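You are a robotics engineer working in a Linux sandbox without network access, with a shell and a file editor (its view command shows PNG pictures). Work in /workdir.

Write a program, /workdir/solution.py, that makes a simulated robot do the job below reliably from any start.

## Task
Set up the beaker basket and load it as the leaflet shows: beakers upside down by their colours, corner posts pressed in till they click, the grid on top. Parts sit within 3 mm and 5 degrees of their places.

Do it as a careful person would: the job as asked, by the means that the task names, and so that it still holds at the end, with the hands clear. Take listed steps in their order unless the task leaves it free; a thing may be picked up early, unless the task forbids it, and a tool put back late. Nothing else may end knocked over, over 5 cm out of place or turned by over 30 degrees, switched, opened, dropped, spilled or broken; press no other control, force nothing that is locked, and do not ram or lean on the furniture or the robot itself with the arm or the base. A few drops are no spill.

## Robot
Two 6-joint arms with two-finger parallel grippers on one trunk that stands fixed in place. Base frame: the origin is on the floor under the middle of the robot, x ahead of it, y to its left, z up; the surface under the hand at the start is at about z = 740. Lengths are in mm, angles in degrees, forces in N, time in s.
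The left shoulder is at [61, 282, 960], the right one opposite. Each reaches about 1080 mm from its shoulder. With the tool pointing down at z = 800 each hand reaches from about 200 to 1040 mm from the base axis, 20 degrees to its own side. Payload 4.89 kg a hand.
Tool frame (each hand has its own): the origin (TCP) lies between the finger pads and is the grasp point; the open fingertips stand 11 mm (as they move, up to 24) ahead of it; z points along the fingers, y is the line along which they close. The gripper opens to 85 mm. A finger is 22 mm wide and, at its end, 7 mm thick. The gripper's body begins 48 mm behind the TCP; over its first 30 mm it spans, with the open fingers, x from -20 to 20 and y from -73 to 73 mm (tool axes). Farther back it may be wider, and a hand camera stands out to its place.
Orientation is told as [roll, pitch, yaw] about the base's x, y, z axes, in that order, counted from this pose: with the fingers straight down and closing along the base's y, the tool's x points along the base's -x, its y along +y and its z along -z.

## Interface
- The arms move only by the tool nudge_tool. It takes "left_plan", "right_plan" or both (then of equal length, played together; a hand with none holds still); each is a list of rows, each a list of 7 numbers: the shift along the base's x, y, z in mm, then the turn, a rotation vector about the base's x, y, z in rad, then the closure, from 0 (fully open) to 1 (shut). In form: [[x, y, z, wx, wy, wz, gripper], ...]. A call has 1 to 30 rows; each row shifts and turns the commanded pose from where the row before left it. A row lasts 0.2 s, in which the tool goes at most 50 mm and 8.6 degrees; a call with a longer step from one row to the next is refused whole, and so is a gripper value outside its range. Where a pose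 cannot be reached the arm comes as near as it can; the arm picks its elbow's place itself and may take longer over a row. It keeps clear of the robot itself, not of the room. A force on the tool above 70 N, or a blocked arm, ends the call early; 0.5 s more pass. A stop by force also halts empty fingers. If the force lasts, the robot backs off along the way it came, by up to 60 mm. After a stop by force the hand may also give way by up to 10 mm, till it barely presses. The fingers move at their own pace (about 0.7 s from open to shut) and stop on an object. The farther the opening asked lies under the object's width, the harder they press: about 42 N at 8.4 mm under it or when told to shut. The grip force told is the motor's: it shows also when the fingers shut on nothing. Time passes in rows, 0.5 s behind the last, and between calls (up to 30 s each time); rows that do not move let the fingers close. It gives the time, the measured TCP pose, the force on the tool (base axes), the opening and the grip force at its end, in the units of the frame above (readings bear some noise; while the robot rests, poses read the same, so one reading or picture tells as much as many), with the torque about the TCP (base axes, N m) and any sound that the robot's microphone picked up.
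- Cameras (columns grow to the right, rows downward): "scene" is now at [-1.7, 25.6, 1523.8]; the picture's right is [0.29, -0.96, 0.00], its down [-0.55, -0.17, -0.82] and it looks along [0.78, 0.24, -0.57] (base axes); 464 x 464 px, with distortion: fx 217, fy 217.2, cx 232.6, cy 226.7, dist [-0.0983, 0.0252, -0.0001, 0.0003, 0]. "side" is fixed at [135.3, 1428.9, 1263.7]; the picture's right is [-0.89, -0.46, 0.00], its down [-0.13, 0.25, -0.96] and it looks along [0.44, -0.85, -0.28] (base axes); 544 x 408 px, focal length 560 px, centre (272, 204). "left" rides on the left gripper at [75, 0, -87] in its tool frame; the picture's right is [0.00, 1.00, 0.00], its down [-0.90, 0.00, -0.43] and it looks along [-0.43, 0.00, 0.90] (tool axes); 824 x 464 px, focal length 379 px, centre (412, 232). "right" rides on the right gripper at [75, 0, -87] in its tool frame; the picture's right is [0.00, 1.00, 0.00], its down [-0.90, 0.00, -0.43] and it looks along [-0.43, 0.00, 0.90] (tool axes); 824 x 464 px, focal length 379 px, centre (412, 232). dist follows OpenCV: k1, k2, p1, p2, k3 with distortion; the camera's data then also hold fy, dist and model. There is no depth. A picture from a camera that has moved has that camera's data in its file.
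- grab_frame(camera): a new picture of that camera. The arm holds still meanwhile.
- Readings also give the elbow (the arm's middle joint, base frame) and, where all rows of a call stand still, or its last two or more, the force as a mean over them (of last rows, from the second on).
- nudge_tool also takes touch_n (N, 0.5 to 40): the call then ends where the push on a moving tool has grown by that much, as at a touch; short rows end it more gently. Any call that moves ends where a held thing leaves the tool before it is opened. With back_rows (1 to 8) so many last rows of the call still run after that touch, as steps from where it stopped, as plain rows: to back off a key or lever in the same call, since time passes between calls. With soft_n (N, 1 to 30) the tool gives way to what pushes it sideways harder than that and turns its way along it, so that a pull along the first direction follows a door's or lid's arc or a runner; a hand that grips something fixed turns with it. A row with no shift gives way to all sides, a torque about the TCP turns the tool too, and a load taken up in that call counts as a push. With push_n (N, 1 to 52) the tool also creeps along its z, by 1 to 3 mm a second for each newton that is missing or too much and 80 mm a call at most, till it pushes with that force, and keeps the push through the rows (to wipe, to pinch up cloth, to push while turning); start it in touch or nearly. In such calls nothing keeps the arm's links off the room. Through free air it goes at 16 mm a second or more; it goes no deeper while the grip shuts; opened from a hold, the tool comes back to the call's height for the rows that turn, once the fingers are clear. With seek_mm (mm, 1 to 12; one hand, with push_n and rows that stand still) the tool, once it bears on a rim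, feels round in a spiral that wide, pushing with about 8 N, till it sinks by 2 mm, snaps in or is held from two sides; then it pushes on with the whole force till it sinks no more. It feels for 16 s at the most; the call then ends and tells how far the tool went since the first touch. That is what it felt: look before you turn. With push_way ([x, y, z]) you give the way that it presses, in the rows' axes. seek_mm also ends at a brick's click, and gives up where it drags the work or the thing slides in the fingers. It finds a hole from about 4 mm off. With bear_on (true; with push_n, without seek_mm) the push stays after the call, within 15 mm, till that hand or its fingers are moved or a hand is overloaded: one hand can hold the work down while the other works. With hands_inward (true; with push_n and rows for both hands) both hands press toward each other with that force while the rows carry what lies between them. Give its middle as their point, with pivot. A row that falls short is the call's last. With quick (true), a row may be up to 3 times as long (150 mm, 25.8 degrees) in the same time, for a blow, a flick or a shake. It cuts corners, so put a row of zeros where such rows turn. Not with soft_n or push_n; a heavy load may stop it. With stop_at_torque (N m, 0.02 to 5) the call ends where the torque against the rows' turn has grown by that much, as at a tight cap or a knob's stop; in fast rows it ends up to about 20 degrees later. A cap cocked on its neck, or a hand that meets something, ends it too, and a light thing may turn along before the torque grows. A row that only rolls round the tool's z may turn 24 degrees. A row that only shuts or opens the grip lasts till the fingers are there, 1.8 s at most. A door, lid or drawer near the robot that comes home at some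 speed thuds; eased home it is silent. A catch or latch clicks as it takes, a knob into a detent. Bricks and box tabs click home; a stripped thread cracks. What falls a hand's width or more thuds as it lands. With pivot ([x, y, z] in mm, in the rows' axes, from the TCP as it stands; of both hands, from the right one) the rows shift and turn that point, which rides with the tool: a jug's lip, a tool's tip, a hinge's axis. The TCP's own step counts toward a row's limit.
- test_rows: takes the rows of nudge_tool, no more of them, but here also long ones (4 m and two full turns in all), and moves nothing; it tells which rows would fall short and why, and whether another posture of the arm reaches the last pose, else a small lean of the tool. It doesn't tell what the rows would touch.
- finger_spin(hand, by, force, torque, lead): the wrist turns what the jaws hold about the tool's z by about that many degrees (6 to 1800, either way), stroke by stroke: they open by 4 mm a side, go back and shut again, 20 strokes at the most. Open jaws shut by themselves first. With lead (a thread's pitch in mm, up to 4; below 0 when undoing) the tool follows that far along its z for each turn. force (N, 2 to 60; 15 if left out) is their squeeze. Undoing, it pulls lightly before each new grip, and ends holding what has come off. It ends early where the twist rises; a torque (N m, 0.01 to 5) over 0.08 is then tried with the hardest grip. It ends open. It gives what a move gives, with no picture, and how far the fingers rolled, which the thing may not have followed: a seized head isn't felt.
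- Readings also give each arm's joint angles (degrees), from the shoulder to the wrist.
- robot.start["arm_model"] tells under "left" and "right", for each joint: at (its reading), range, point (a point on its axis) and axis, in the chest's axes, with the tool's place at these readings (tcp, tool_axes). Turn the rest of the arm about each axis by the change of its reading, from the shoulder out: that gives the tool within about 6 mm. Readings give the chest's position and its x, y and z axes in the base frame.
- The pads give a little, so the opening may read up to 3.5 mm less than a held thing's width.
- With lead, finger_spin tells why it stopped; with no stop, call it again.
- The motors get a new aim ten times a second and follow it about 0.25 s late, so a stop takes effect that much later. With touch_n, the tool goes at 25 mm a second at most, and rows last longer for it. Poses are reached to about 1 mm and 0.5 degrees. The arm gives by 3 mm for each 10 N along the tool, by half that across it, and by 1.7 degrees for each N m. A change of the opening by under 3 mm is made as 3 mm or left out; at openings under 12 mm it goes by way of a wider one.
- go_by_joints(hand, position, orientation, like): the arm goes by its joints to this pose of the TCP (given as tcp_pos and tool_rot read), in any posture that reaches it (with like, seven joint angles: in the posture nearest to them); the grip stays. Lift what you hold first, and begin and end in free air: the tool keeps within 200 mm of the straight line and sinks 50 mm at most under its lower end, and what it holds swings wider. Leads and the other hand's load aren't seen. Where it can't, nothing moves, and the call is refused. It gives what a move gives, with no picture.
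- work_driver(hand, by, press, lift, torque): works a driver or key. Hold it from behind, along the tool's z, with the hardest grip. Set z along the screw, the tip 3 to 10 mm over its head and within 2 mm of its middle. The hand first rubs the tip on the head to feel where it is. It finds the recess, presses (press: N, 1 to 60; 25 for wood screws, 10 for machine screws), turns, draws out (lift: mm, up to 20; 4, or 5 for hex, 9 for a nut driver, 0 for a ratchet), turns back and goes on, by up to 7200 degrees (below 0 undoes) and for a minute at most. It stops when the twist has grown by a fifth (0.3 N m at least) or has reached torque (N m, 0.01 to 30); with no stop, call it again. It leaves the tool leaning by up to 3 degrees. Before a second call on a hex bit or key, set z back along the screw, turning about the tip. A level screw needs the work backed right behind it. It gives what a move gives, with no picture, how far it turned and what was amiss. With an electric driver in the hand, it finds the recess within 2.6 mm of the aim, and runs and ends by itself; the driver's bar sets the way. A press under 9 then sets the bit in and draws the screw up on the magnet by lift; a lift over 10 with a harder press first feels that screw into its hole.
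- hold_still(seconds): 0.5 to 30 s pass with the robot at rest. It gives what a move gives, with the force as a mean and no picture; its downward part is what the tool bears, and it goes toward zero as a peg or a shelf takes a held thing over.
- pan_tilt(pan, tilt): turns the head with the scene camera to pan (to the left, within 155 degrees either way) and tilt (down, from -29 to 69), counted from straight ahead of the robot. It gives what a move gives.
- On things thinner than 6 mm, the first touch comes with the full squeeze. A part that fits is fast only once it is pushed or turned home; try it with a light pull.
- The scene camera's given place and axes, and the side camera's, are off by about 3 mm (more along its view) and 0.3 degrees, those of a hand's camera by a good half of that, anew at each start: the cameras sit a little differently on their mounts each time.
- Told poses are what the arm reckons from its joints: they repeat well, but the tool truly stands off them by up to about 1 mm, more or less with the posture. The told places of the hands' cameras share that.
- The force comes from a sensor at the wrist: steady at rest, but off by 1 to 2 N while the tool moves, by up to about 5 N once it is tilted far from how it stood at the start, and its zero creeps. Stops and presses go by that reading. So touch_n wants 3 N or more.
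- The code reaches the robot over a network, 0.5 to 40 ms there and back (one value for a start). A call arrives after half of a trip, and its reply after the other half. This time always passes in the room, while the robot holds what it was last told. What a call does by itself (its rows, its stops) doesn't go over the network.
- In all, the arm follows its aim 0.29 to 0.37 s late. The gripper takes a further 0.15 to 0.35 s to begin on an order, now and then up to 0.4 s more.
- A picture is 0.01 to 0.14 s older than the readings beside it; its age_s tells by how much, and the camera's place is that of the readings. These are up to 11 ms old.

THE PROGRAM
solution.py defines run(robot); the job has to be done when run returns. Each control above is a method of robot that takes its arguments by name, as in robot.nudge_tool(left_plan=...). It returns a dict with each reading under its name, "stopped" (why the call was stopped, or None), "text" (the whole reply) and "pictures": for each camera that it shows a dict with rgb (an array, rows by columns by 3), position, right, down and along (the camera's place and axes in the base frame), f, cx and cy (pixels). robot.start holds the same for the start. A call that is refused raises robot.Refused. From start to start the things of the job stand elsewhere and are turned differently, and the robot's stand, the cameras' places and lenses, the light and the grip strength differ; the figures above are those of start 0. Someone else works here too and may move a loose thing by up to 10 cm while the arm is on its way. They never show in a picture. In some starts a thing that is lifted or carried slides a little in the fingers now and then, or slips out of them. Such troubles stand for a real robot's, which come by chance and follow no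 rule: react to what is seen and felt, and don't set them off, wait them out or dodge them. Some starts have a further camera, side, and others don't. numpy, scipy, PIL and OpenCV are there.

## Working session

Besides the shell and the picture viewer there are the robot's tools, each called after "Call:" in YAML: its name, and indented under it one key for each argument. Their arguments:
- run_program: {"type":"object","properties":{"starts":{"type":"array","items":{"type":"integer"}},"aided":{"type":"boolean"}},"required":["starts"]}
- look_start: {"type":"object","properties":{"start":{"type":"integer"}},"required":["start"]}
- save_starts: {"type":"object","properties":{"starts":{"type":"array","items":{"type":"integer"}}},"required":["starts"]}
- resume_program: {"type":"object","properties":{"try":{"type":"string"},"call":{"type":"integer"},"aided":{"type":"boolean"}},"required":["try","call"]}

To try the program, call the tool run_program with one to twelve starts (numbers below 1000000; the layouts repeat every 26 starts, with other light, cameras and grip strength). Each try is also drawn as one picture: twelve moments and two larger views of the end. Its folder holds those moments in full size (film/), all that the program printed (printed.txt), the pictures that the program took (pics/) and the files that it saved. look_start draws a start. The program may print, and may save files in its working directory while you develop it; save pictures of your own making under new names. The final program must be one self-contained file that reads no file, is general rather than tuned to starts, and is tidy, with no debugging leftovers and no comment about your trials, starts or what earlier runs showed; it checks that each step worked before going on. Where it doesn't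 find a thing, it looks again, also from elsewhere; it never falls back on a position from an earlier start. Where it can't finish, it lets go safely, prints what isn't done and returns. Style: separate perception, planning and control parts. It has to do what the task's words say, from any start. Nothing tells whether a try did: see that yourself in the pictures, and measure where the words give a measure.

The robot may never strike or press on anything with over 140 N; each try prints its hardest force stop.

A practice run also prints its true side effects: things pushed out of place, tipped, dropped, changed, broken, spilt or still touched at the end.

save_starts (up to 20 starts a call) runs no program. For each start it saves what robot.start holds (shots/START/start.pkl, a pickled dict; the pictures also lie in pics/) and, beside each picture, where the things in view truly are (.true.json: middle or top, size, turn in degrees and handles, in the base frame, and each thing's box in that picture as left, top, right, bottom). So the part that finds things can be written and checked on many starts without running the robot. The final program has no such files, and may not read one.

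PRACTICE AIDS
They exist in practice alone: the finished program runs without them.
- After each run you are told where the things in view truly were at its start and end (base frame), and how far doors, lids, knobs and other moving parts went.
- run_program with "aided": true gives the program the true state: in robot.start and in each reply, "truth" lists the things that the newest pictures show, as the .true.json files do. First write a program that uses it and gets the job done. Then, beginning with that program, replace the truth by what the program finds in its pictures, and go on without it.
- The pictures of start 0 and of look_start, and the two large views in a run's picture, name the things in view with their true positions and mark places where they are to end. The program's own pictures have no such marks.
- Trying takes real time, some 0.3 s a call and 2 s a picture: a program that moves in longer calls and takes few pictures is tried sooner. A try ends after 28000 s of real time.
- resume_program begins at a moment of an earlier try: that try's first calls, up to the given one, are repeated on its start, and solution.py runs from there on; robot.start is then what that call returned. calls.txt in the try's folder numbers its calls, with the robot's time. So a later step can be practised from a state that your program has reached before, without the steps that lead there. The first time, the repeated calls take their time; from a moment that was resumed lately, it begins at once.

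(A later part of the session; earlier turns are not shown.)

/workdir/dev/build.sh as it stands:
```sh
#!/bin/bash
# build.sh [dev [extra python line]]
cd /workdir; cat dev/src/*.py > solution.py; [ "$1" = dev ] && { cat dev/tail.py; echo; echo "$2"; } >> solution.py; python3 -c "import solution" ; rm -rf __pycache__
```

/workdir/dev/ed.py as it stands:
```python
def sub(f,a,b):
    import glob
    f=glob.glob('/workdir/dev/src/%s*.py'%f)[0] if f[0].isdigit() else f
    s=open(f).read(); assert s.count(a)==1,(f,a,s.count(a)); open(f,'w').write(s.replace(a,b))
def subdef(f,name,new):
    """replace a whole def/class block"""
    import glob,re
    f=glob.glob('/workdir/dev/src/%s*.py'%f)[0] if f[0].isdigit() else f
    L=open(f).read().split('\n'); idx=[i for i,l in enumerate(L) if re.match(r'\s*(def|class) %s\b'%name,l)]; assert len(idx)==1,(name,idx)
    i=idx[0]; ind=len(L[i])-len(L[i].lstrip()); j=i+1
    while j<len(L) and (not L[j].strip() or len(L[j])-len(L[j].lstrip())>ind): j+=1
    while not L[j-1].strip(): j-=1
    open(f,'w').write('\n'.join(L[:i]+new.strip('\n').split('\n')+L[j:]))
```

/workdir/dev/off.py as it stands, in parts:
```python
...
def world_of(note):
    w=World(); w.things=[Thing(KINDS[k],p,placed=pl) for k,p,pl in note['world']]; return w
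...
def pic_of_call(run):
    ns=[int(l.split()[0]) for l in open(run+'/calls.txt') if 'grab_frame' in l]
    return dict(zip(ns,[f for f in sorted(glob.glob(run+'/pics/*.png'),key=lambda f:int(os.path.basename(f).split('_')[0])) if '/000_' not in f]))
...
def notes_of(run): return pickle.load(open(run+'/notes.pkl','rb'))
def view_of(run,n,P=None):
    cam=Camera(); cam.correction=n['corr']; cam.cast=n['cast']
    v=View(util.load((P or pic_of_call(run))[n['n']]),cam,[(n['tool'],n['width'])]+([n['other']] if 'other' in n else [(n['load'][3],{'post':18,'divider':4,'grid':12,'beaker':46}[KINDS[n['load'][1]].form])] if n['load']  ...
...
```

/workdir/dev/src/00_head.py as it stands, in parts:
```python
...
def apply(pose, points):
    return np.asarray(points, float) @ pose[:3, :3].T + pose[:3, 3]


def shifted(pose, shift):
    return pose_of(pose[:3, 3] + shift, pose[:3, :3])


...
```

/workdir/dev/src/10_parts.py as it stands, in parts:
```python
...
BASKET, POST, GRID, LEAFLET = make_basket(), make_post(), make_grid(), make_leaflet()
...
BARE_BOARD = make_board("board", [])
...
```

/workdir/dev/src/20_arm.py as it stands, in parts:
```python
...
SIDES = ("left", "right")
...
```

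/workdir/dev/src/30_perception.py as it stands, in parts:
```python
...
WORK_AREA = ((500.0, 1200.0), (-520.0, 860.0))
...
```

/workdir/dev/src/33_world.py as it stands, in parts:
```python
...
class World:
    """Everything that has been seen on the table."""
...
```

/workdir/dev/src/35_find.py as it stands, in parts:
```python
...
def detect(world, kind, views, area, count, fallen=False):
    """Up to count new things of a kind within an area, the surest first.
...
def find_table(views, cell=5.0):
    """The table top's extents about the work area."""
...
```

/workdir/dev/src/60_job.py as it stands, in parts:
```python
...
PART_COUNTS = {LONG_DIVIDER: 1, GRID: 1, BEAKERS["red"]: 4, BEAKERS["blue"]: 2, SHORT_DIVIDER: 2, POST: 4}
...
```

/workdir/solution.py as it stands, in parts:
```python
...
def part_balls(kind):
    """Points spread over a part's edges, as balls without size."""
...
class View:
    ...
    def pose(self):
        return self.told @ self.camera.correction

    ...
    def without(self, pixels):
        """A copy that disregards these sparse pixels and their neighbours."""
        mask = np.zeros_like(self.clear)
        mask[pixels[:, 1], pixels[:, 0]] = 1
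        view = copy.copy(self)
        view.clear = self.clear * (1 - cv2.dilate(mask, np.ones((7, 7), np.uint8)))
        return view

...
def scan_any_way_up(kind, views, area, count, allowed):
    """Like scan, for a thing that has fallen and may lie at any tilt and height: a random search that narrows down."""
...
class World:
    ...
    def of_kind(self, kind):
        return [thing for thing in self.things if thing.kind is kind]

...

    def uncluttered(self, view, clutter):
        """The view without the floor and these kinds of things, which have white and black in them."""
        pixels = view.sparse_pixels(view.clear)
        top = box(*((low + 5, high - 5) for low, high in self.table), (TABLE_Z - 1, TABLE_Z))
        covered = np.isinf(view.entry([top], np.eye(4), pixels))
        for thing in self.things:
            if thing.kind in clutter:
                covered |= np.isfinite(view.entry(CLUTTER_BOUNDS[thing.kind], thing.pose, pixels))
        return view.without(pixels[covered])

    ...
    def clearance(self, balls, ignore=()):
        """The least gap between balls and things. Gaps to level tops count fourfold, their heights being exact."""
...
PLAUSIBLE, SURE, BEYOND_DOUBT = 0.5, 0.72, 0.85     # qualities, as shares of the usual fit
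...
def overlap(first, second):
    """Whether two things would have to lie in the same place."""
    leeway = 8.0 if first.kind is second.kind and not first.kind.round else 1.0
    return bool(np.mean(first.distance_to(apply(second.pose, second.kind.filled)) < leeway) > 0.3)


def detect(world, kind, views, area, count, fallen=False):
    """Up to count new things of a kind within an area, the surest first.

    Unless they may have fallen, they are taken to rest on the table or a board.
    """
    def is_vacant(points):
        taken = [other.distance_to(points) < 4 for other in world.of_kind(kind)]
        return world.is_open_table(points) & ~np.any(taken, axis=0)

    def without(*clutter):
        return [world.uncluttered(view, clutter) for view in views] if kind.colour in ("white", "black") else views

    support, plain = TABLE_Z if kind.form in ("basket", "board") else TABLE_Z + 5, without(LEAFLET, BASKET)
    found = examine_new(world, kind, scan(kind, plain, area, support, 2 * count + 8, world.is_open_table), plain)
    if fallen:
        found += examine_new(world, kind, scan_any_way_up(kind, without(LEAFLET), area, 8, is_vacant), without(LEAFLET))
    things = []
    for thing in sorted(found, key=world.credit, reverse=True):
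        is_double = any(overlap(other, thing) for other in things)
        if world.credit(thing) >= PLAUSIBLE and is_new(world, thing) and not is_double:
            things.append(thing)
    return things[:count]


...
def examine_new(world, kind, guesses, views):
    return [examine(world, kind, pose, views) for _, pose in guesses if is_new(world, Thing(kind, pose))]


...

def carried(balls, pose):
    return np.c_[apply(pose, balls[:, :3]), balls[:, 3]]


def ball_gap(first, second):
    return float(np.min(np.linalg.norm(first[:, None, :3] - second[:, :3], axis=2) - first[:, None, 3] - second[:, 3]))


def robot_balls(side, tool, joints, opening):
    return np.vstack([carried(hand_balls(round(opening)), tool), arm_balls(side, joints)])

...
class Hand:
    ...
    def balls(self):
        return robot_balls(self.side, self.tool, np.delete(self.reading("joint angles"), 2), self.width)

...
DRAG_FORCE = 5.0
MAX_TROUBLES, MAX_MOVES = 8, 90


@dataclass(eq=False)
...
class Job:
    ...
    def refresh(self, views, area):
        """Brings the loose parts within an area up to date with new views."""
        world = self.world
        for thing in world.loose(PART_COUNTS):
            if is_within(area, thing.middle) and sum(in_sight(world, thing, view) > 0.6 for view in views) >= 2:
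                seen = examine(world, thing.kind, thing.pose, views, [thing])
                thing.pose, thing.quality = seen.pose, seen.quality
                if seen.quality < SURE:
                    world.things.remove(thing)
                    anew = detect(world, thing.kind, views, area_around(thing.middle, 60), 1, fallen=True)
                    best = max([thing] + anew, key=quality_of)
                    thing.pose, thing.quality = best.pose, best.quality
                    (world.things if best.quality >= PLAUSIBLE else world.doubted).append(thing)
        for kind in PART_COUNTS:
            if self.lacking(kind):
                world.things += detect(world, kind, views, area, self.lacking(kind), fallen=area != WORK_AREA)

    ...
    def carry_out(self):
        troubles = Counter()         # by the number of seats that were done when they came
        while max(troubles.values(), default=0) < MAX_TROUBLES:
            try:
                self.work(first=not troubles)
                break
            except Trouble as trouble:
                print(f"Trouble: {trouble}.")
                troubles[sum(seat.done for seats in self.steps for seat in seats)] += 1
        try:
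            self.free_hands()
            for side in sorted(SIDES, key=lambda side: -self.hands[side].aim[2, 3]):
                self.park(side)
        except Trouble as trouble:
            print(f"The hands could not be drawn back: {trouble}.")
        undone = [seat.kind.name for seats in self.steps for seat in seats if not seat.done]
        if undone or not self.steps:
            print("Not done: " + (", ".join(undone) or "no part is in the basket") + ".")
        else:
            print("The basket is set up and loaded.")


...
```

```bash
cd /workdir && export OMP_NUM_THREADS=1 && cat > dev/t_stock.py <<'EOF'
exec(open('/workdir/dev/off.py').read())
NAME={'beaker':'juice beaker'}
for run in sys.argv[1:]:
    N=notes_of(run); P=pic_of_call(run); late={s:next(n for n in N[::-1] if n['side']==s) for s in SIDES}
    S=[n for n in N if not n['world']][:9]
    V=[view_of(run,dict(n,corr=late[n['side']]['corr'],cast=late[n['side']]['cast']),P) for n in S]
    T=[t for n in S for t in n['truth']]; w0=world_of(next((n for n in N if len(n['world'])>4),N[-1]))
    w=World(); w.table=find_table(V); w.things=[t for t in w0.things if t.kind in(BASKET,LEAFLET)]
    print(run[-7:],np.array(w.table).ravel(),end=' '); t0=time.time(); w.things+=detect(w,BARE_BOARD,V,WORK_AREA,2)
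    for kind,n in PART_COUNTS.items():
        PLAUSIBLE=0.15; th=detect(w,kind,V,WORK_AREA,n+1); PLAUSIBLE=0.5
        ts=[t for t in T if t['name']==NAME.get(kind.form,kind.name)]
        e=[min([np.linalg.norm(t['centre']-x.middle-Z*3.5*(kind is GRID)) for t in ts]+[999]) for x in th]
        print('|',kind.name[:4],' '.join('%.2f/%.0f'%(x.quality,d) if d<12 else '(%.2f)'%x.quality for x,d in zip(th,e)),end=' ')
        w.things+=[x for x in th[:n] if x.quality>PLAUSIBLE]
    print('%.0fs'%(time.time()-t0),flush=True)
EOF
python3 dev/t_stock.py runs/019_start{89,91,81}
```

```text
start89 [ 560. 1345. -365.  990.] | long 1.23/1 (0.25) | hold 1.19/1 | red  0.90/1 0.87/1 0.77/1 0.58/2 | blue 0.93/1 0.82/1 | shor 1.15/1 0.93/2 | corn 0.97/1 0.96/0 0.88/1 0.86/1 (0.16) 11s
start91 [ 560. 1345. -565.  790.] | long 1.16/1 (0.26) | hold 1.15/1 | red  1.04/1 1.01/1 0.99/1 0.91/1 | blue 0.87/1 0.80/1 | shor 1.07/1 0.69/0 | corn 1.12/1 1.05/0 1.04/1 1.00/1 (0.42) 12s
start81 [ 560. 1345. -465.  885.] | long 1.14/0 (0.24) | hold 1.17/1 | red  1.05/1 0.99/1 0.99/2 0.96/1 | blue 1.01/1 1.00/1 | shor 1.03/1 0.98/1 | corn 1.08/0 1.02/1 1.01/1 0.66/1 (0.23) 12s
```

```bash
cd /workdir && export OMP_NUM_THREADS=1 && cat > /tmp/e.py <<'EOF'
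exec(open('/workdir/dev/ed.py').read())
sub('35','''    if fallen:
        found += examine_new(world, kind, scan_any_way_up(kind, without(LEAFLET), area, 8, is_vacant), without(LEAFLET))
''','''    if fallen:
        whole = without(LEAFLET)
        tilted = examine_new(world, kind, scan_any_way_up(kind, whole, area, 8, is_vacant), whole)
        found += [thing for thing in tilted if world.bears(thing) or thing.quality >= BEYOND_DOUBT]
''')
sub('33','''    def uncluttered(''','''    def bears(self, thing):
        """Whether there is something for a thing to rest on."""
        return self.clearance(carried(part_balls(thing.kind), shifted(thing.pose, -Z * 5)), [thing]) < 3

    def uncluttered(''')
sub('40','''def carried(balls, pose):
    return np.c_[apply(pose, balls[:, :3]), balls[:, 3]]


def ball_gap(first, second):
    return float(np.min(np.linalg.norm(first[:, None, :3] - second[:, :3], axis=2) - first[:, None, 3] - second[:, 3]))


''','')
s=open('/workdir/dev/src/00_head.py').read()
s+='''def carried(balls, pose):
    """Balls (x, y, z, radius) that are given in a frame, with that frame at the pose."""
    return np.c_[apply(pose, balls[:, :3]), balls[:, 3]]


def ball_gap(first, second):
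    return float(np.min(np.linalg.norm(first[:, None, :3] - second[:, :3], axis=2) - first[:, None, 3] - second[:, 3]))


'''
open('/workdir/dev/src/00_head.py','w').write(s)
sub('60','''                thing.pose, thing.quality = seen.pose, seen.quality
                if seen.quality < SURE:
''','''                is_double = any(overlap(other, seen) for other in world.of_kind(thing.kind) if other is not thing)
                thing.pose, thing.quality = seen.pose, 0.0 if is_double else seen.quality
                if thing.quality < SURE:
''')
sub('60','''MAX_TROUBLES, MAX_MOVES = 8, 90
''','''MAX_TROUBLES, MAX_MOVES = 8, 90
SETBACKS = (Trouble, ArithmeticError, LookupError, ValueError, cv2.error)    # also pictures that defy evaluation
''')
sub('60','''            except Trouble as trouble:
                print(f"Trouble''','''            except SETBACKS as trouble:
                print(f"Trouble''')
sub('60','''        except Trouble as trouble:
            print(f"The hands''','''        except SETBACKS as trouble:
            print(f"The hands''')
EOF
python3 /tmp/e.py; dev/build.sh dev; sed -n 95,118p solution.py; grep -n "fell short\|no room" -B6 -A3 runs/017_start88/printed.txt | cut -c1-200; sed -n 12,60p runs/017_start93/printed.txt | cut -c1-170
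```

```text
def circle(radius, z, count=36, centre=(0, 0)):
    a = np.linspace(0, 2 * np.pi, count, endpoint=False)
    return np.stack([centre[0] + radius * np.cos(a), centre[1] + radius * np.sin(a), np.full(count, z)], 1)


def carried(balls, pose):
    """Balls (x, y, z, radius) that are given in a frame, with that frame at the pose."""
    return np.c_[apply(pose, balls[:, :3]), balls[:, 3]]


def ball_gap(first, second):
    return float(np.min(np.linalg.norm(first[:, None, :3] - second[:, :3], axis=2) - first[:, None, 3] - second[:, 3]))


# ======================================================================================
# The parts' shapes
# ======================================================================================

TABLE_Z = 740.0
BOARD_HEIGHT = 8.0
RIM, FLOOR = 64.0, 8.0                              # heights in the basket
SOCKETS = [(x, y) for x in (-123.0, 123.0) for y in (-85.0, 85.0)]
91-358 look_around [893.2 163.7 941.9] lacking []
92-      odd juice beaker [824.0, 104.0, 774.0] yaw 77 tilt 95 seen 1 off
93-362 locate left True red beaker q1.06 (true-est -0.6 -0.6 0.3 y0.0 t0.7)
94-365 is_still_there True d0.5 red beaker q0.97 (true-est -0.3 -0.2 0.3 y0.0 t0.7)
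95-374 track_basket 2 basket q1.04 (true-est -0.7 -0.1 0.0 y-0.0 t-0.0)
96-374 measure_hold 2 red beaker slid 21.4 1.5 q0.05 (true-est -1.2 -0.0 -0.5 y0.0 t-0.6)
97:Trouble: there is no room for the hand with the red beaker.
98-380 lower True left [-0.1  0.1 -1.2] lean 48 (true-est 0.4 0.4 0.3 y0.0 t0.5)
99-388 track_basket 3 basket q1.06 (true-est -0.5 -0.4 0.0 y-0.1 t-0.0)
100-396 look_around [833.5 394.6 932.4] lacking []
--
128-503 track_basket 2 basket q1.14 (true-est -0.1 0.3 0.0 y0.0 t-0.0)
129-503 misplaced False d0.5 a0.0 corner post q1.04 (true-est -0.6 0.3 1.0 y0.0 t-0.0) free q1.13
130-507 is_still_there True d1.4 corner post q0.91 (true-est -1.5 0.1 1.0 y0.0 t-0.0)
131-511 press 20 [952.  184.5 868.1] F[0.3, -0.4, 7.0] w8.0
132-   # 512 ['heard: snap']
133-513 press 35 [952.1 184.7 866.9] F[-1.8, -0.2, 10.0] w8.0
134:Trouble: the left hand fell short of its aim.
135-521 track_basket 3 basket q0.97 (true-est -0.7 -1.3 0.0 y-0.1 t-0.0)
136-529 look_around [955.1 183.7 822. ] lacking []
137-533 locate left True corner post q1.12 (true-est -0.4 -0.1 -0.2 y0.0 t-0.8)
   # DROP 83 short divider [819.8, 93.6, 911.0]
Trouble: the part slipped out of the fingers.
90 track_basket 3 basket q1.00 (true-est -0.2 -0.4 0.0 y-0.2 t-0.0)
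98 look_around [819.8  93.6 911. ] lacking []
      odd short divider [841.0, 51.0, 785.0] yaw -105 tilt 101 seen 1 off
102 locate left True short divider q0.86 (true-est -0.6 -0.1 -0.0 y-0.5 t-0.0)
105 is_still_there True d0.1 short divider q1.36 (true-est -0.6 -0.1 -0.0 y-0.6 t-0.0)
114 track_basket 2 basket q0.89 (true-est -0.1 -0.3 0.0 y-0.2 t-0.0)
114 measure_hold 2 short divider slid 0.0 0.0 q0.89 (true-est -0.5 0.4 0.1 y0.0 t-0.1)
116 lower False left [ 0.4  0.6 60.2] lean 0 (true-est -0.5 0.5 -0.1 y0.0 t-0.2)
120 track_basket 2 basket q0.88 (true-est -0.1 -0.5 0.0 y-0.2 t-0.0)
120 measure_hold 2 short divider slid 0.0 0.0 q0.88 (true-est 0.1 0.4 -0.4 y0.0 t-0.3)
122 lower True left [ 0.5 -0.1  0.4] lean 0 (true-est -0.5 -0.2 -0.5 y-0.4 t-0.2)
126 track_basket 2 basket q1.04 (true-est -0.0 -0.4 0.0 y-0.2 t-0.0)
126 misplaced False d1.0 a0.2 short divider q1.31 (true-est -0.6 0.7 -0.1 y-0.4 t-0.0) free q1.32
126 next_move RELAY [841.5  50.6 785. ] to [677.1 235.1 921.4]
131 locate right True short divider q0.88 (true-est -0.7 -16.3 -7.5 y-0.5 t-0.2)
131 next_move RELAY [850.7  48.3 787.5] to [676.8 234.6 922.4]
134 is_still_there True d1.1 short divider q1.14 (true-est -1.0 -17.4 -7.5 y-0.5 t-0.2)
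142 examine_held moved 0.8 0.9 short divider q1.12 (true-est 15.5 -7.3 -0.5 y-0.5 t-0.8)
153 track_basket 2 basket q0.94 (true-est -0.1 -0.3 0.0 y-0.2 t-0.0)
153 measure_hold 2 short divider slid 0.0 0.0 q0.94 (true-est -4.4 17.4 -0.3 y-0.3 t-0.1)
155 lower False left [-0.3  0.  54.9] lean 0 (true-est -4.7 17.2 0.0 y-0.4 t0.7)
159 track_basket 2 basket q0.95 (true-est 0.1 -0.4 0.0 y-0.2 t-0.0)
159 measure_hold 2 short divider slid 2.1 0.8 q0.56 (true-est -5.2 19.2 1.1 y-0.4 t-0.1)
161 lower False left [ 0.2  0.4 54.6] lean 1 (true-est -5.1 19.9 1.4 y-0.2 t0.8)
165 track_basket 2 basket q0.85 (true-est -0.2 -0.6 0.0 y-0.2 t-0.0)
165 measure_hold 2 short divider slid 3.5 0.7 q0.63 (true-est -3.4 16.0 0.2 y-0.2 t0.1)
167 lower False left [ 0.5  0.4 55.8] lean 2 (true-est -4.0 16.0 0.2 y-0.3 t-0.0)
171 track_basket 2 basket q0.88 (true-est -0.2 -0.6 0.0 y-0.2 t-0.0)
171 measure_hold 2 short divider slid 0.0 0.0 q0.88 (true-est -3.7 16.0 -0.2 y-0.3 t-0.0)
173 lower False left [ 0.2  0.2 54.5] lean 1 (true-est -4.0 16.6 0.5 y-0.3 t0.9)
Trouble: the short divider does not go into its place.
184 track_basket 3 basket q0.95 (true-est -0.4 -0.4 0.0 y-0.2 t-0.0)
192 look_around [761.3 134.4 910.4] lacking []
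      odd short divider [756.0, 158.0, 807.0] yaw 103 tilt 20 seen 1 off
      odd juice beaker [844.0, -64.0, 790.0] yaw -88 tilt 0 seen 10 off
196 locate left True short divider q1.29 (true-est -0.3 0.5 -1.4 y0.2 t-0.5)
199 is_still_there True d0.5 short divider q1.39 (true-est -0.5 1.0 -1.4 y0.2 t-0.5)
207 track_basket 2 basket q0.93 (true-est -0.2 -0.3 0.0 y-0.3 t-0.0)
207 measure_hold 2 short divider slid 0.0 0.0 q0.93 (true-est 0.2 -0.9 -1.5 y0.0 t-0.4)
209 lower True left [0.4 0.5 2. ] lean 0 (true-est 0.5 -1.0 -1.9 y-0.5 t-0.3)
213 track_basket 2 basket q1.01 (true-est -0.3 -0.2 0.0 y-0.3 t-0.0)
213 misplaced False d0.8 a0.1 short divider q1.34 (true-est -0.8 0.3 -0.1 y-0.5 t-0.0) free q1.33
220 track_basket 3 basket q1.05 (true-est -0.4 -0.2 0.0 y-0.4 t-0.0)
225 locate right True red beaker q0.79 (true-est 0.0 0.4 -0.5 y0.0 t-0.0)
228 is_still_there True d0.3 red beaker q0.89 (true-est 0.2 0.2 -0.5 y0.0 t-0.0)
236 track_basket 2 basket q1.07 (true-est -0.2 -0.4 0.0 y-0.3 t-0.0)
236 measure_hold 2 red beaker slid 0.0 0.0 q1.07 (true-est -0.3 -0.2 -0.5 y0.0 t-0.1)
```

```bash
cd /workdir && dev/build.sh && tail -5 solution.py && wc -l solution.py && awk 'length>120' solution.py; python3 -m pyflakes solution.py 2>&1 | head; python3 - <<'EOF'
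import re,ast
s=open('/workdir/solution.py').read()
t=ast.parse(s)
names=[n.name for n in ast.walk(t) if isinstance(n,(ast.FunctionDef,ast.ClassDef))]+[x.id for n in t.body if isinstance(n,ast.Assign) for tg in n.targets for x in ast.walk(tg) if isinstance(x,ast.Name)]
print('unused:',[n for n in names if len(re.findall(r'\b%s\b'%n,s))<2])
EOF
rm -rf dev/src_v17; cp -r dev/src dev/src_v20
```

```text
            print("The basket is set up and loaded.")


def run(robot):
    Job(robot).carry_out()
2293 solution.py
python3.13: No module named pyflakes
unused: ['wrap', '__post_init__']
```

Call:
run_program:
  starts: [115,117,96,97,98,99,100,101,102,103,104,105]

```text
start 115: the program ran to its end; ended at 2299 s after 1017 calls; force stops 0; side effects: bb post2 on the floor; picture: runs/020_start115/film.png
truly, at the start (base frame, mm): beaker basket middle [747.0, 323.0, 772.0], turned -154.0 degrees; long divider middle [686.0, 651.0, 776.0], turned -95.0 degrees; short divider middle [626.0, 656.0, 776.0], turned -95.0 degrees; short divider middle [635.0, 5.0, 776.0], turned -90.0 degrees; juice beaker middle [887.0, 5.0, 790.0], turned -90.0 degrees; juice beaker middle [777.0, 103.0, 790.0], turned -112.0 degrees; juice beaker middle [779.0, -152.0, 788.0], turned -99.0 degrees; juice beaker middle [903.0, -90.0, 790.0], turned -178.0 degrees; juice beaker middle [795.0, 5.0, 790.0], turned -90.0 degrees; juice beaker middle [887.0, 97.0, 790.0], turned -90.0 degrees; hold-down grid middle [826.0, 639.0, 770.0], turned -95.0 degrees; corner post middle [674.0, 97.0, 757.0], turned -17.0 degrees; corner post middle [671.0, 53.0, 757.0], turned -33.0 degrees; corner post middle [742.0, 23.0, 757.0], turned -62.0 degrees; corner post middle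 [565.0, -146.0, 749.0], turned -120.0 degrees; beaker basket beaker board middle [770.0, 5.0, 752.0], turned -90.0 degrees
truly, at the end (base frame, mm): beaker basket middle [746.0, 324.0, 772.0], turned -155.0 degrees; long divider middle [746.0, 324.0, 776.0], turned -155.0 degrees; short divider middle [780.0, 340.0, 776.0], turned 115.0 degrees; short divider middle [711.0, 308.0, 776.0], turned -65.0 degrees; juice beaker middle [831.0, 322.0, 790.0], turned -81.0 degrees; juice beaker middle [762.0, 289.0, 790.0], turned -122.0 degrees; juice beaker middle [660.0, 327.0, 790.0], turned -120.0 degrees; juice beaker middle [693.0, 258.0, 790.0], turned -121.0 degrees; juice beaker middle [731.0, 358.0, 790.0], turned -92.0 degrees; juice beaker middle [799.0, 391.0, 790.0], turned -88.0 degrees; hold-down grid middle [826.0, 639.0, 770.0], turned -95.0 degrees; corner post middle [598.0, 349.0, 822.0], turned -122.0 degrees; corner post middle [629.0, 380.0, 749.0], turned -77.0 degrees; corner post middle [-265.0, -692.0, 9.0], turned -118.0 degrees; corner post middle [670.0, 195.0, 822.0], turned -90.0 degrees; beaker basket grid board middle [761.0, 644.0, 752.0], turned -95.0 degrees
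Trouble: the part slipped out of the fingers.
Trouble: no post was found that can be taken.
Trouble: no post was found that can be taken.
Trouble: the part slipped out of the fingers.
Trouble: no post was found that can be taken.
Trouble: no post was found that can be taken.
Trouble: no post was found that can be taken.
Trouble: no post was found that can be taken.
Trouble: no post was found that can be taken.
Not done: corner post, corner post, hold-down grid.

start 117: the program ran to its end; ended at 1081 s after 493 calls; force stops 0; side effects: none; picture: runs/020_start117/film.png
truly, at the start (base frame, mm): beaker basket middle [781.0, 111.0, 772.0], turned -90.0 degrees; long divider middle [699.0, 426.0, 776.0], turned -87.0 degrees; short divider middle [639.0, 423.0, 776.0], turned -87.0 degrees; short divider middle [635.0, -195.0, 776.0], turned -90.0 degrees; juice beaker middle [887.0, -195.0, 790.0], turned -90.0 degrees; juice beaker middle [773.0, -85.0, 790.0], turned -36.0 degrees; juice beaker middle [795.0, -287.0, 790.0], turned -90.0 degrees; juice beaker middle [1031.0, -238.0, 782.0], turned 129.0 degrees; juice beaker middle [795.0, -195.0, 790.0], turned -90.0 degrees; juice beaker middle [887.0, -103.0, 790.0], turned -90.0 degrees; hold-down grid middle [840.0, 432.0, 770.0], turned -87.0 degrees; corner post middle [683.0, -93.0, 757.0], turned 2.0 degrees; corner post middle [710.0, -195.0, 757.0], turned 57.0 degrees; corner post middle [677.0, -236.0, 757.0], turned 35.0 degrees; corner post middle [737.0, -326.0, 757.0], turned 2.0 degrees; beaker basket grid board middle [774.0, 429.0, 752.0], turned -87.0 degrees
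truly, at the end (base frame, mm): beaker basket middle [782.0, 111.0, 772.0], turned -90.0 degrees; long divider middle [781.0, 111.0, 776.0], turned 90.0 degrees; short divider middle [781.0, 149.0, 776.0], turned -180.0 degrees; short divider middle [782.0, 72.0, 776.0], turned 0.0 degrees; juice beaker middle [745.0, 35.0, 790.0], turned -53.0 degrees; juice beaker middle [820.0, 111.0, 790.0], turned -2.0 degrees; juice beaker middle [820.0, 35.0, 790.0], turned -46.0 degrees; juice beaker middle [820.0, 187.0, 790.0], turned 167.0 degrees; juice beaker middle [745.0, 112.0, 790.0], turned -49.0 degrees; juice beaker middle [744.0, 187.0, 790.0], turned -49.0 degrees; hold-down grid middle [782.0, 110.0, 852.0], turned 90.0 degrees; corner post middle [866.0, 234.0, 822.0], turned 83.0 degrees; corner post middle [697.0, -12.0, 822.0], turned -25.0 degrees; corner post middle [696.0, 234.0, 822.0], turned -155.0 degrees; corner post middle [867.0, -12.0, 822.0], turned -133.0 degrees; beaker basket grid board middle [774.0, 429.0, 752.0], turned -87.0 degrees
The basket is set up and loaded.

start 96: the program ran to its end; ended at 1073 s after 498 calls; force stops 0; side effects: none; picture: runs/020_start96/film.png
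truly, at the start (base frame, mm): beaker basket middle [793.0, 170.0, 772.0], turned -90.0 degrees; long divider middle [691.0, 480.0, 776.0], turned -89.0 degrees; short divider middle [631.0, 479.0, 776.0], turned -89.0 degrees; short divider middle [639.0, -161.0, 776.0], turned -87.0 degrees; juice beaker middle [894.0, -161.0, 790.0], turned 13.0 degrees; juice beaker middle [794.0, -60.0, 790.0], turned -87.0 degrees; juice beaker middle [804.0, -244.0, 790.0], turned -87.0 degrees; juice beaker middle [903.0, -253.0, 790.0], turned 36.0 degrees; juice beaker middle [799.0, -152.0, 790.0], turned -87.0 degrees; juice beaker middle [883.0, -73.0, 790.0], turned -140.0 degrees; hold-down grid middle [820.0, 525.0, 770.0], turned -90.0 degrees; corner post middle [731.0, -81.0, 757.0], turned 72.0 degrees; corner post middle [681.0, -168.0, 757.0], turned 75.0 degrees; corner post middle [732.0, -209.0, 757.0], turned -71.0 degrees; corner post middle [621.0, -231.0, 757.0], turned 8.0 degrees; beaker basket beaker board middle [774.0, -153.0, 752.0], turned -87.0 degrees
truly, at the end (base frame, mm): beaker basket middle [794.0, 169.0, 772.0], turned -90.0 degrees; long divider middle [794.0, 169.0, 776.0], turned 90.0 degrees; short divider middle [794.0, 207.0, 776.0], turned -180.0 degrees; short divider middle [795.0, 131.0, 776.0], turned 0.0 degrees; juice beaker middle [756.0, 246.0, 790.0], turned 52.0 degrees; juice beaker middle [757.0, 170.0, 790.0], turned -55.0 degrees; juice beaker middle [756.0, 93.0, 790.0], turned -47.0 degrees; juice beaker middle [832.0, 245.0, 790.0], turned -21.0 degrees; juice beaker middle [833.0, 169.0, 790.0], turned -106.0 degrees; juice beaker middle [833.0, 94.0, 790.0], turned -104.0 degrees; hold-down grid middle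 [794.0, 169.0, 852.0], turned 90.0 degrees; corner post middle [880.0, 47.0, 822.0], turned -133.0 degrees; corner post middle [710.0, 46.0, 822.0], turned -167.0 degrees; corner post middle [708.0, 292.0, 822.0], turned -34.0 degrees; corner post middle [878.0, 293.0, 822.0], turned 96.0 degrees; beaker basket grid board middle [766.0, 482.0, 752.0], turned -89.0 degrees
Trouble: the part slipped out of the fingers.
The basket is set up and loaded.

start 97: the program ran to its end; ended at 1253 s after 571 calls; force stops 0; side effects: none; picture: runs/020_start97/film.png
truly, at the start (base frame, mm): beaker basket middle [780.0, 149.0, 772.0], turned -93.0 degrees; long divider middle [694.0, 458.0, 776.0], turned -86.0 degrees; short divider middle [634.0, 454.0, 776.0], turned -86.0 degrees; short divider middle [636.0, -156.0, 776.0], turned -93.0 degrees; juice beaker middle [887.0, -169.0, 790.0], turned -93.0 degrees; juice beaker middle [800.0, -72.0, 790.0], turned -93.0 degrees; juice beaker middle [791.0, -275.0, 790.0], turned 87.0 degrees; juice beaker middle [883.0, -261.0, 790.0], turned -93.0 degrees; juice beaker middle [795.0, -164.0, 790.0], turned -93.0 degrees; juice beaker middle [892.0, -77.0, 790.0], turned -93.0 degrees; hold-down grid middle [867.0, 527.0, 768.0], turned -177.0 degrees; corner post middle [634.0, -55.0, 757.0], turned -2.0 degrees; corner post middle [669.0, -115.0, 757.0], turned -37.0 degrees; corner post middle [732.0, -188.0, 757.0], turned -7.0 degrees; corner post middle [721.0, -260.0, 757.0], turned 44.0 degrees; beaker basket beaker board middle [771.0, -163.0, 752.0], turned -93.0 degrees
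truly, at the end (base frame, mm): beaker basket middle [780.0, 149.0, 772.0], turned -93.0 degrees; long divider middle [780.0, 149.0, 776.0], turned 88.0 degrees; short divider middle [781.0, 187.0, 776.0], turned 177.0 degrees; short divider middle [778.0, 111.0, 776.0], turned -3.0 degrees; juice beaker middle [745.0, 226.0, 790.0], turned -59.0 degrees; juice beaker middle [818.0, 147.0, 790.0], turned -111.0 degrees; juice beaker middle [738.0, 75.0, 790.0], turned 121.0 degrees; juice beaker middle [814.0, 71.0, 790.0], turned -64.0 degrees; juice beaker middle [742.0, 150.0, 790.0], turned -67.0 degrees; juice beaker middle [822.0, 223.0, 790.0], turned -123.0 degrees; hold-down grid middle [781.0, 149.0, 852.0], turned 87.0 degrees; corner post middle [859.0, 22.0, 822.0], turned 85.0 degrees; corner post middle [689.0, 30.0, 822.0], turned -165.0 degrees; corner post middle [870.0, 268.0, 822.0], turned 57.0 degrees; corner post middle [701.0, 275.0, 822.0], turned 5.0 degrees; beaker basket grid board middle [768.0, 463.0, 752.0], turned -86.0 degrees
Trouble: the part slipped out of the fingers.
Trouble: there is no room for the hand with the red beaker.
Trouble: the part slipped out of the fingers.
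The basket is set up and loaded.

start 98: the program ran to its end; ended at 1138 s after 517 calls; force stops 0; side effects: none; picture: runs/020_start98/film.png
truly, at the start (base frame, mm): beaker basket middle [799.0, 164.0, 772.0], turned -9.0 degrees; long divider middle [691.0, 454.0, 776.0], turned -83.0 degrees; short divider middle [631.0, 446.0, 776.0], turned -83.0 degrees; short divider middle [635.0, -145.0, 776.0], turned -90.0 degrees; juice beaker middle [887.0, -145.0, 790.0], turned -90.0 degrees; juice beaker middle [745.0, -27.0, 790.0], turned 118.0 degrees; juice beaker middle [763.0, -239.0, 790.0], turned 60.0 degrees; juice beaker middle [931.0, -258.0, 790.0], turned -79.0 degrees; juice beaker middle [795.0, -145.0, 790.0], turned -90.0 degrees; juice beaker middle [887.0, -53.0, 790.0], turned -90.0 degrees; hold-down grid middle [855.0, 530.0, 768.0], turned 97.0 degrees; corner post middle [683.0, -42.0, 757.0], turned -8.0 degrees; corner post middle [703.0, -146.0, 757.0], turned 51.0 degrees; corner post middle [673.0, -185.0, 757.0], turned -36.0 degrees; corner post middle [695.0, -280.0, 757.0], turned 71.0 degrees; beaker basket beaker board middle [770.0, -145.0, 752.0], turned -90.0 degrees
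truly, at the end (base frame, mm): beaker basket middle [798.0, 165.0, 772.0], turned -9.0 degrees; long divider middle [798.0, 165.0, 776.0], turned 171.0 degrees; short divider middle [761.0, 171.0, 776.0], turned 81.0 degrees; short divider middle [836.0, 159.0, 776.0], turned -99.0 degrees; juice beaker middle [867.0, 115.0, 790.0], turned -66.0 degrees; juice beaker middle [792.0, 127.0, 790.0], turned 136.0 degrees; juice beaker middle [880.0, 192.0, 790.0], turned 138.0 degrees; juice beaker middle [729.0, 214.0, 790.0], turned -48.0 degrees; juice beaker middle [804.0, 202.0, 790.0], turned -15.0 degrees; juice beaker middle [716.0, 139.0, 790.0], turned -72.0 degrees; hold-down grid middle [797.0, 165.0, 852.0], turned -9.0 degrees; corner post middle [933.0, 230.0, 822.0], turned 119.0 degrees; corner post middle [690.0, 268.0, 822.0], turned 11.0 degrees; corner post middle [907.0, 62.0, 822.0], turned 72.0 degrees; corner post middle [664.0, 100.0, 822.0], turned 179.0 degrees; beaker basket grid board middle [765.0, 464.0, 752.0], turned -83.0 degrees
Trouble: the left hand fell short of its aim.
The basket is set up and loaded.

start 99: the program ran to its end; ended at 1061 s after 498 calls; force stops 0; side effects: none; picture: runs/020_start99/film.png
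truly, at the start (base frame, mm): beaker basket middle [796.0, 219.0, 772.0], turned -85.0 degrees; long divider middle [691.0, 540.0, 776.0], turned -91.0 degrees; short divider middle [631.0, 541.0, 776.0], turned -91.0 degrees; short divider middle [635.0, -95.0, 776.0], turned -90.0 degrees; juice beaker middle [887.0, -95.0, 790.0], turned -90.0 degrees; juice beaker middle [795.0, -3.0, 790.0], turned -90.0 degrees; juice beaker middle [846.0, -216.0, 790.0], turned -1.0 degrees; juice beaker middle [955.0, -179.0, 787.0], turned -25.0 degrees; juice beaker middle [795.0, -95.0, 790.0], turned -90.0 degrees; juice beaker middle [879.0, -22.0, 790.0], turned -87.0 degrees; hold-down grid middle [832.0, 538.0, 770.0], turned -91.0 degrees; corner post middle [683.0, 85.0, 749.0], turned -109.0 degrees; corner post middle [691.0, -93.0, 757.0], turned 57.0 degrees; corner post middle [672.0, -138.0, 757.0], turned 2.0 degrees; corner post middle [702.0, -200.0, 783.0], turned -90.0 degrees; beaker basket beaker board middle [770.0, -95.0, 752.0], turned -90.0 degrees
truly, at the end (base frame, mm): beaker basket middle [795.0, 219.0, 772.0], turned -85.0 degrees; long divider middle [796.0, 219.0, 776.0], turned 95.0 degrees; short divider middle [792.0, 256.0, 776.0], turned -175.0 degrees; short divider middle [799.0, 180.0, 776.0], turned 5.0 degrees; juice beaker middle [840.0, 146.0, 790.0], turned -50.0 degrees; juice beaker middle [833.0, 222.0, 790.0], turned -108.0 degrees; juice beaker middle [765.0, 141.0, 790.0], turned 39.0 degrees; juice beaker middle [750.0, 291.0, 790.0], turned 18.0 degrees; juice beaker middle [757.0, 215.0, 790.0], turned -92.0 degrees; juice beaker middle [826.0, 298.0, 790.0], turned -97.0 degrees; hold-down grid middle [796.0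, 218.0, 852.0], turned 96.0 degrees; corner post middle [699.0, 333.0, 822.0], turned -100.0 degrees; corner post middle [891.0, 104.0, 822.0], turned -143.0 degrees; corner post middle [869.0, 349.0, 822.0], turned 139.0 degrees; corner post middle [722.0, 88.0, 822.0], turned -75.0 degrees; beaker basket grid board middle [766.0, 539.0, 752.0], turned -91.0 degrees
Trouble: the part slipped out of the fingers.
The basket is set up and loaded.

start 100: the program ran to its end; ended at 947 s after 445 calls; force stops 0; side effects: none; picture: runs/020_start100/film.png
truly, at the start (base frame, mm): beaker basket middle [762.0, 313.0, 772.0], turned 162.0 degrees; long divider middle [692.0, 628.0, 776.0], turned -86.0 degrees; short divider middle [632.0, 624.0, 776.0], turned -86.0 degrees; short divider middle [635.0, 5.0, 776.0], turned -90.0 degrees; juice beaker middle [887.0, 5.0, 790.0], turned -90.0 degrees; juice beaker middle [761.0, 96.0, 790.0], turned 53.0 degrees; juice beaker middle [799.0, -132.0, 790.0], turned 85.0 degrees; juice beaker middle [925.0, -88.0, 790.0], turned 82.0 degrees; juice beaker middle [795.0, 5.0, 790.0], turned -90.0 degrees; juice beaker middle [916.0, 109.0, 790.0], turned 88.0 degrees; hold-down grid middle [832.0, 637.0, 770.0], turned -86.0 degrees; corner post middle [647.0, 107.0, 757.0], turned -43.0 degrees; corner post middle [729.0, 29.0, 757.0], turned -50.0 degrees; corner post middle [673.0, -55.0, 757.0], turned -17.0 degrees; corner post middle [610.0, -205.0, 749.0], turned -119.0 degrees; beaker basket beaker board middle [770.0, 5.0, 752.0], turned -90.0 degrees
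truly, at the end (base frame, mm): beaker basket middle [761.0, 313.0, 772.0], turned 162.0 degrees; long divider middle [761.0, 313.0, 776.0], turned 162.0 degrees; short divider middle [797.0, 301.0, 776.0], turned -108.0 degrees; short divider middle [725.0, 325.0, 776.0], turned 72.0 degrees; juice beaker middle [677.0, 300.0, 790.0], turned -42.0 degrees; juice beaker middle [750.0, 276.0, 790.0], turned 88.0 degrees; juice beaker middle [846.0, 326.0, 790.0], turned 141.0 degrees; juice beaker middle [701.0, 373.0, 790.0], turned 127.0 degrees; juice beaker middle [773.0, 350.0, 790.0], turned -46.0 degrees; juice beaker middle [822.0, 254.0, 790.0], turned 120.0 degrees; hold-down grid middle [762.0, 313.0, 852.0], turned 162.0 degrees; corner post middle [670.0, 432.0, 822.0], turned -158.0 degrees; corner post middle [904.0, 356.0, 822.0], turned 73.0 degrees; corner post middle [618.0, 270.0, 822.0], turned -121.0 degrees; corner post middle [852.0, 194.0, 822.0], turned -20.0 degrees; beaker basket grid board middle [767.0, 633.0, 752.0], turned -86.0 degrees
The basket is set up and loaded.

start 101: the program ran to its end; ended at 1332 s after 600 calls; force stops 0; side effects: none; picture: runs/020_start101/film.png
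truly, at the start (base frame, mm): beaker basket middle [828.0, 172.0, 772.0], turned -98.0 degrees; long divider middle [752.0, 482.0, 776.0], turned -91.0 degrees; short divider middle [692.0, 484.0, 776.0], turned -91.0 degrees; short divider middle [685.0, -145.0, 776.0], turned -90.0 degrees; juice beaker middle [967.0, -145.0, 790.0], turned -160.0 degrees; juice beaker middle [846.0, -43.0, 790.0], turned 125.0 degrees; juice beaker middle [812.0, -242.0, 790.0], turned -79.0 degrees; juice beaker middle [970.0, -261.0, 790.0], turned -157.0 degrees; juice beaker middle [845.0, -145.0, 790.0], turned -90.0 degrees; juice beaker middle [943.0, -27.0, 790.0], turned -116.0 degrees; hold-down grid middle [893.0, 479.0, 770.0], turned -91.0 degrees; corner post middle [776.0, -40.0, 757.0], turned -1.0 degrees; corner post middle [784.0, -111.0, 757.0], turned -54.0 degrees; corner post middle [727.0, -133.0, 757.0], turned 108.0 degrees; corner post middle [753.0, -331.0, 749.0], turned 103.0 degrees; beaker basket beaker board middle [820.0, -145.0, 752.0], turned -90.0 degrees
truly, at the end (base frame, mm): beaker basket middle [827.0, 171.0, 772.0], turned -98.0 degrees; long divider middle [827.0, 170.0, 776.0], turned 82.0 degrees; short divider middle [832.0, 208.0, 776.0], turned 172.0 degrees; short divider middle [821.0, 133.0, 776.0], turned -8.0 degrees; juice beaker middle [800.0, 251.0, 790.0], turned -130.0 degrees; juice beaker middle [865.0, 165.0, 790.0], turned -176.0 degrees; juice beaker middle [780.0, 100.0, 790.0], turned -46.0 degrees; juice beaker middle [855.0, 90.0, 790.0], turned -124.0 degrees; juice beaker middle [790.0, 175.0, 790.0], turned -69.0 degrees; juice beaker middle [876.0, 241.0, 790.0], turned -63.0 degrees; hold-down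 grid middle [827.0, 170.0, 852.0], turned 83.0 degrees; corner post middle [760.0, 304.0, 822.0], turned 95.0 degrees; corner post middle [726.0, 61.0, 822.0], turned -170.0 degrees; corner post middle [895.0, 37.0, 822.0], turned -173.0 degrees; corner post middle [928.0, 281.0, 822.0], turned -101.0 degrees
Trouble: the part slipped out of the fingers.
Trouble: the part slipped out of the fingers.
The basket is set up and loaded.

start 102: the program ran to its end; ended at 860 s after 401 calls; force stops 0; side effects: none; picture: runs/020_start102/film.png
truly, at the start (base frame, mm): beaker basket middle [834.0, 245.0, 772.0], turned -85.0 degrees; long divider middle [693.0, 567.0, 776.0], turned -86.0 degrees; short divider middle [633.0, 563.0, 776.0], turned -86.0 degrees; short divider middle [635.0, -69.0, 776.0], turned -89.0 degrees; juice beaker middle [907.0, -53.0, 790.0], turned -144.0 degrees; juice beaker middle [794.0, 26.0, 790.0], turned -89.0 degrees; juice beaker middle [797.0, -158.0, 790.0], turned -89.0 degrees; juice beaker middle [889.0, -157.0, 790.0], turned -89.0 degrees; juice beaker middle [795.0, -66.0, 790.0], turned -89.0 degrees; juice beaker middle [893.0, 41.0, 790.0], turned -164.0 degrees; hold-down grid middle [834.0, 577.0, 770.0], turned -86.0 degrees; corner post middle [671.0, 19.0, 757.0], turned 18.0 degrees; corner post middle [726.0, -56.0, 757.0], turned 178.0 degrees; corner post middle [687.0, -116.0, 757.0], turned 56.0 degrees; corner post middle [627.0, -177.0, 757.0], turned 161.0 degrees; beaker basket beaker board middle [770.0, -67.0, 752.0], turned -89.0 degrees
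truly, at the end (base frame, mm): beaker basket middle [834.0, 246.0, 772.0], turned -85.0 degrees; long divider middle [834.0, 246.0, 776.0], turned 94.0 degrees; short divider middle [831.0, 283.0, 776.0], turned -176.0 degrees; short divider middle [837.0, 207.0, 776.0], turned 5.0 degrees; juice beaker middle [804.0, 166.0, 790.0], turned -107.0 degrees; juice beaker middle [872.0, 248.0, 790.0], turned -111.0 degrees; juice beaker middle [867.0, 324.0, 790.0], turned -11.0 degrees; juice beaker middle [879.0, 173.0, 790.0], turned -56.0 degrees; juice beaker middle [796.0, 242.0, 790.0], turned -94.0 degrees; juice beaker middle [836.0, 103.0, 765.0], turned -93.0 degrees; hold-down grid middle [834.0, 577.0, 770.0], turned -86.0 degrees; corner post middle [674.0, 18.0, 757.0], turned -9.0 degrees; corner post middle [726.0, -53.0, 757.0], turned 99.0 degrees; corner post middle [688.0, -116.0, 757.0], turned 29.0 degrees; corner post middle [627.0, -174.0, 757.0], turned 93.0 degrees; beaker basket grid board middle [768.0, 572.0, 752.0], turned -86.0 degrees
Trouble: the part slipped out of the fingers.
Trouble: no beaker was found that can be taken.
Trouble: no beaker was found that can be taken.
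Trouble: no beaker was found that can be taken.
Trouble: no beaker was found that can be taken.
Trouble: no beaker was found that can be taken.
Trouble: no beaker was found that can be taken.
Trouble: no beaker was found that can be taken.
Trouble: no beaker was found that can be taken.
Not done: red beaker, corner post, corner post, corner post, corner post, hold-down grid.

start 103: the program ran to its end; ended at 1066 s after 486 calls; force stops 0; side effects: none; picture: runs/020_start103/film.png
truly, at the start (base frame, mm): beaker basket middle [819.0, 119.0, 772.0], turned -90.0 degrees; long divider middle [695.0, 431.0, 776.0], turned -91.0 degrees; short divider middle [635.0, 432.0, 776.0], turned -91.0 degrees; short divider middle [636.0, -203.0, 776.0], turned -88.0 degrees; juice beaker middle [906.0, -202.0, 790.0], turned -142.0 degrees; juice beaker middle [792.0, -106.0, 790.0], turned -88.0 degrees; juice beaker middle [763.0, -294.0, 790.0], turned 3.0 degrees; juice beaker middle [933.0, -305.0, 790.0], turned 42.0 degrees; juice beaker middle [795.0, -197.0, 790.0], turned -88.0 degrees; juice beaker middle [884.0, -102.0, 790.0], turned -88.0 degrees; hold-down grid middle [828.0, 462.0, 770.0], turned 97.0 degrees; corner post middle [730.0, -121.0, 757.0], turned 3.0 degrees; corner post middle [672.0, -167.0, 757.0], turned 12.0 degrees; corner post middle [725.0, -224.0, 757.0], turned -24.0 degrees; corner post middle [667.0, -313.0, 757.0], turned 37.0 degrees; beaker basket beaker board middle [770.0, -198.0, 752.0], turned -88.0 degrees
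truly, at the end (base frame, mm): beaker basket middle [821.0, 120.0, 772.0], turned -90.0 degrees; long divider middle [821.0, 120.0, 776.0], turned 90.0 degrees; short divider middle [821.0, 158.0, 776.0], turned -180.0 degrees; short divider middle [821.0, 82.0, 776.0], turned 0.0 degrees; juice beaker middle [783.0, 196.0, 790.0], turned -97.0 degrees; juice beaker middle [784.0, 120.0, 790.0], turned -58.0 degrees; juice beaker middle [860.0, 45.0, 790.0], turned 55.0 degrees; juice beaker middle [859.0, 196.0, 790.0], turned 93.0 degrees; juice beaker middle [859.0, 121.0, 790.0], turned -42.0 degrees; juice beaker middle [783.0, 44.0, 790.0], turned -47.0 degrees; hold-down grid middle [821.0, 120.0, 852.0], turned -90.0 degrees; corner post middle [907.0, -3.0, 822.0], turned -174.0 degrees; corner post middle [737.0, -4.0, 822.0], turned 148.0 degrees; corner post middle [905.0, 243.0, 822.0], turned 179.0 degrees; corner post middle [735.0, 242.0, 822.0], turned -160.0 degrees; beaker basket grid board middle [770.0, 430.0, 752.0], turned -91.0 degrees
Trouble: the left hand fell short of its aim.
The basket is set up and loaded.

start 104: the program ran to its end; ended at 956 s after 451 calls; force stops 0; side effects: none; picture: runs/020_start104/film.png
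truly, at the start (base frame, mm): beaker basket middle [795.0, 260.0, 772.0], turned -90.0 degrees; long divider middle [690.0, 557.0, 776.0], turned -91.0 degrees; short divider middle [630.0, 559.0, 776.0], turned -91.0 degrees; short divider middle [626.0, -65.0, 776.0], turned -83.0 degrees; juice beaker middle [883.0, -57.0, 790.0], turned -69.0 degrees; juice beaker middle [774.0, 45.0, 790.0], turned -83.0 degrees; juice beaker middle [794.0, -184.0, 790.0], turned 31.0 degrees; juice beaker middle [909.0, -145.0, 790.0], turned -103.0 degrees; juice beaker middle [785.0, -47.0, 790.0], turned -83.0 degrees; juice beaker middle [889.0, 65.0, 790.0], turned -6.0 degrees; hold-down grid middle [831.0, 554.0, 770.0], turned -91.0 degrees; corner post middle [634.0, 71.0, 757.0], turned 19.0 degrees; corner post middle [728.0, -15.0, 757.0], turned -51.0 degrees; corner post middle [655.0, -39.0, 757.0], turned -2.0 degrees; corner post middle [667.0, -177.0, 757.0], turned 12.0 degrees; beaker basket beaker board middle [760.0, -50.0, 752.0], turned -83.0 degrees
truly, at the end (base frame, mm): beaker basket middle [795.0, 259.0, 772.0], turned -90.0 degrees; long divider middle [796.0, 259.0, 776.0], turned 90.0 degrees; short divider middle [796.0, 297.0, 776.0], turned -180.0 degrees; short divider middle [796.0, 221.0, 776.0], turned 0.0 degrees; juice beaker middle [758.0, 335.0, 790.0], turned 2.0 degrees; juice beaker middle [834.0, 260.0, 790.0], turned -61.0 degrees; juice beaker middle [758.0, 182.0, 790.0], turned 67.0 degrees; juice beaker middle [834.0, 182.0, 790.0], turned -65.0 degrees; juice beaker middle [758.0, 259.0, 790.0], turned -64.0 degrees; juice beaker middle [834.0, 336.0, 790.0], turned 58.0 degrees; hold-down grid middle [795.0,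 259.0, 852.0], turned 90.0 degrees; corner post middle [710.0, 136.0, 822.0], turned -133.0 degrees; corner post middle [710.0, 382.0, 822.0], turned -158.0 degrees; corner post middle [880.0, 136.0, 822.0], turned 72.0 degrees; corner post middle [880.0, 382.0, 822.0], turned 95.0 degrees; beaker basket grid board middle [765.0, 555.0, 752.0], turned -91.0 degrees
The basket is set up and loaded.

start 105: the program ran to its end; ended at 1016 s after 465 calls; force stops 0; side effects: none; picture: runs/020_start105/film.png
truly, at the start (base frame, mm): beaker basket middle [809.0, 300.0, 772.0], turned 13.0 degrees; long divider middle [750.0, 599.0, 776.0], turned -90.0 degrees; short divider middle [690.0, 599.0, 776.0], turned -90.0 degrees; short divider middle [685.0, 5.0, 776.0], turned -90.0 degrees; juice beaker middle [937.0, 5.0, 790.0], turned -90.0 degrees; juice beaker middle [845.0, 97.0, 790.0], turned -90.0 degrees; juice beaker middle [801.0, -93.0, 790.0], turned -103.0 degrees; juice beaker middle [931.0, -101.0, 790.0], turned -81.0 degrees; juice beaker middle [845.0, 5.0, 790.0], turned -90.0 degrees; juice beaker middle [937.0, 97.0, 790.0], turned -90.0 degrees; hold-down grid middle [891.0, 599.0, 770.0], turned -90.0 degrees; corner post middle [726.0, 121.0, 757.0], turned -55.0 degrees; corner post middle [726.0, 60.0, 757.0], turned -56.0 degrees; corner post middle [753.0, -2.0, 757.0], turned 60.0 degrees; corner post middle [631.0, -98.0, 750.0], turned 54.0 degrees; beaker basket grid board middle [825.0, 599.0, 752.0], turned -90.0 degrees
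truly, at the end (base frame, mm): beaker basket middle [808.0, 300.0, 772.0], turned 13.0 degrees; long divider middle [808.0, 300.0, 776.0], turned -167.0 degrees; short divider middle [845.0, 308.0, 776.0], turned 103.0 degrees; short divider middle [771.0, 291.0, 776.0], turned -77.0 degrees; juice beaker middle [724.0, 320.0, 790.0], turned -105.0 degrees; juice beaker middle [799.0, 337.0, 790.0], turned -116.0 degrees; juice beaker middle [873.0, 354.0, 790.0], turned -111.0 degrees; juice beaker middle [743.0, 246.0, 790.0], turned -34.0 degrees; juice beaker middle [817.0, 262.0, 790.0], turned -107.0 degrees; juice beaker middle [890.0, 279.0, 790.0], turned -110.0 degrees; hold-down grid middle [808.0, 300.0, 852.0], turned -167.0 degrees; corner post middle [669.0, 355.0, 822.0], turned 11.0 degrees; corner post middle [707.0, 190.0, 822.0], turned -78.0 degrees; corner post middle [908.0, 410.0, 822.0], turned 168.0 degrees; corner post middle [946.0, 245.0, 822.0], turned 14.0 degrees
The basket is set up and loaded.
```

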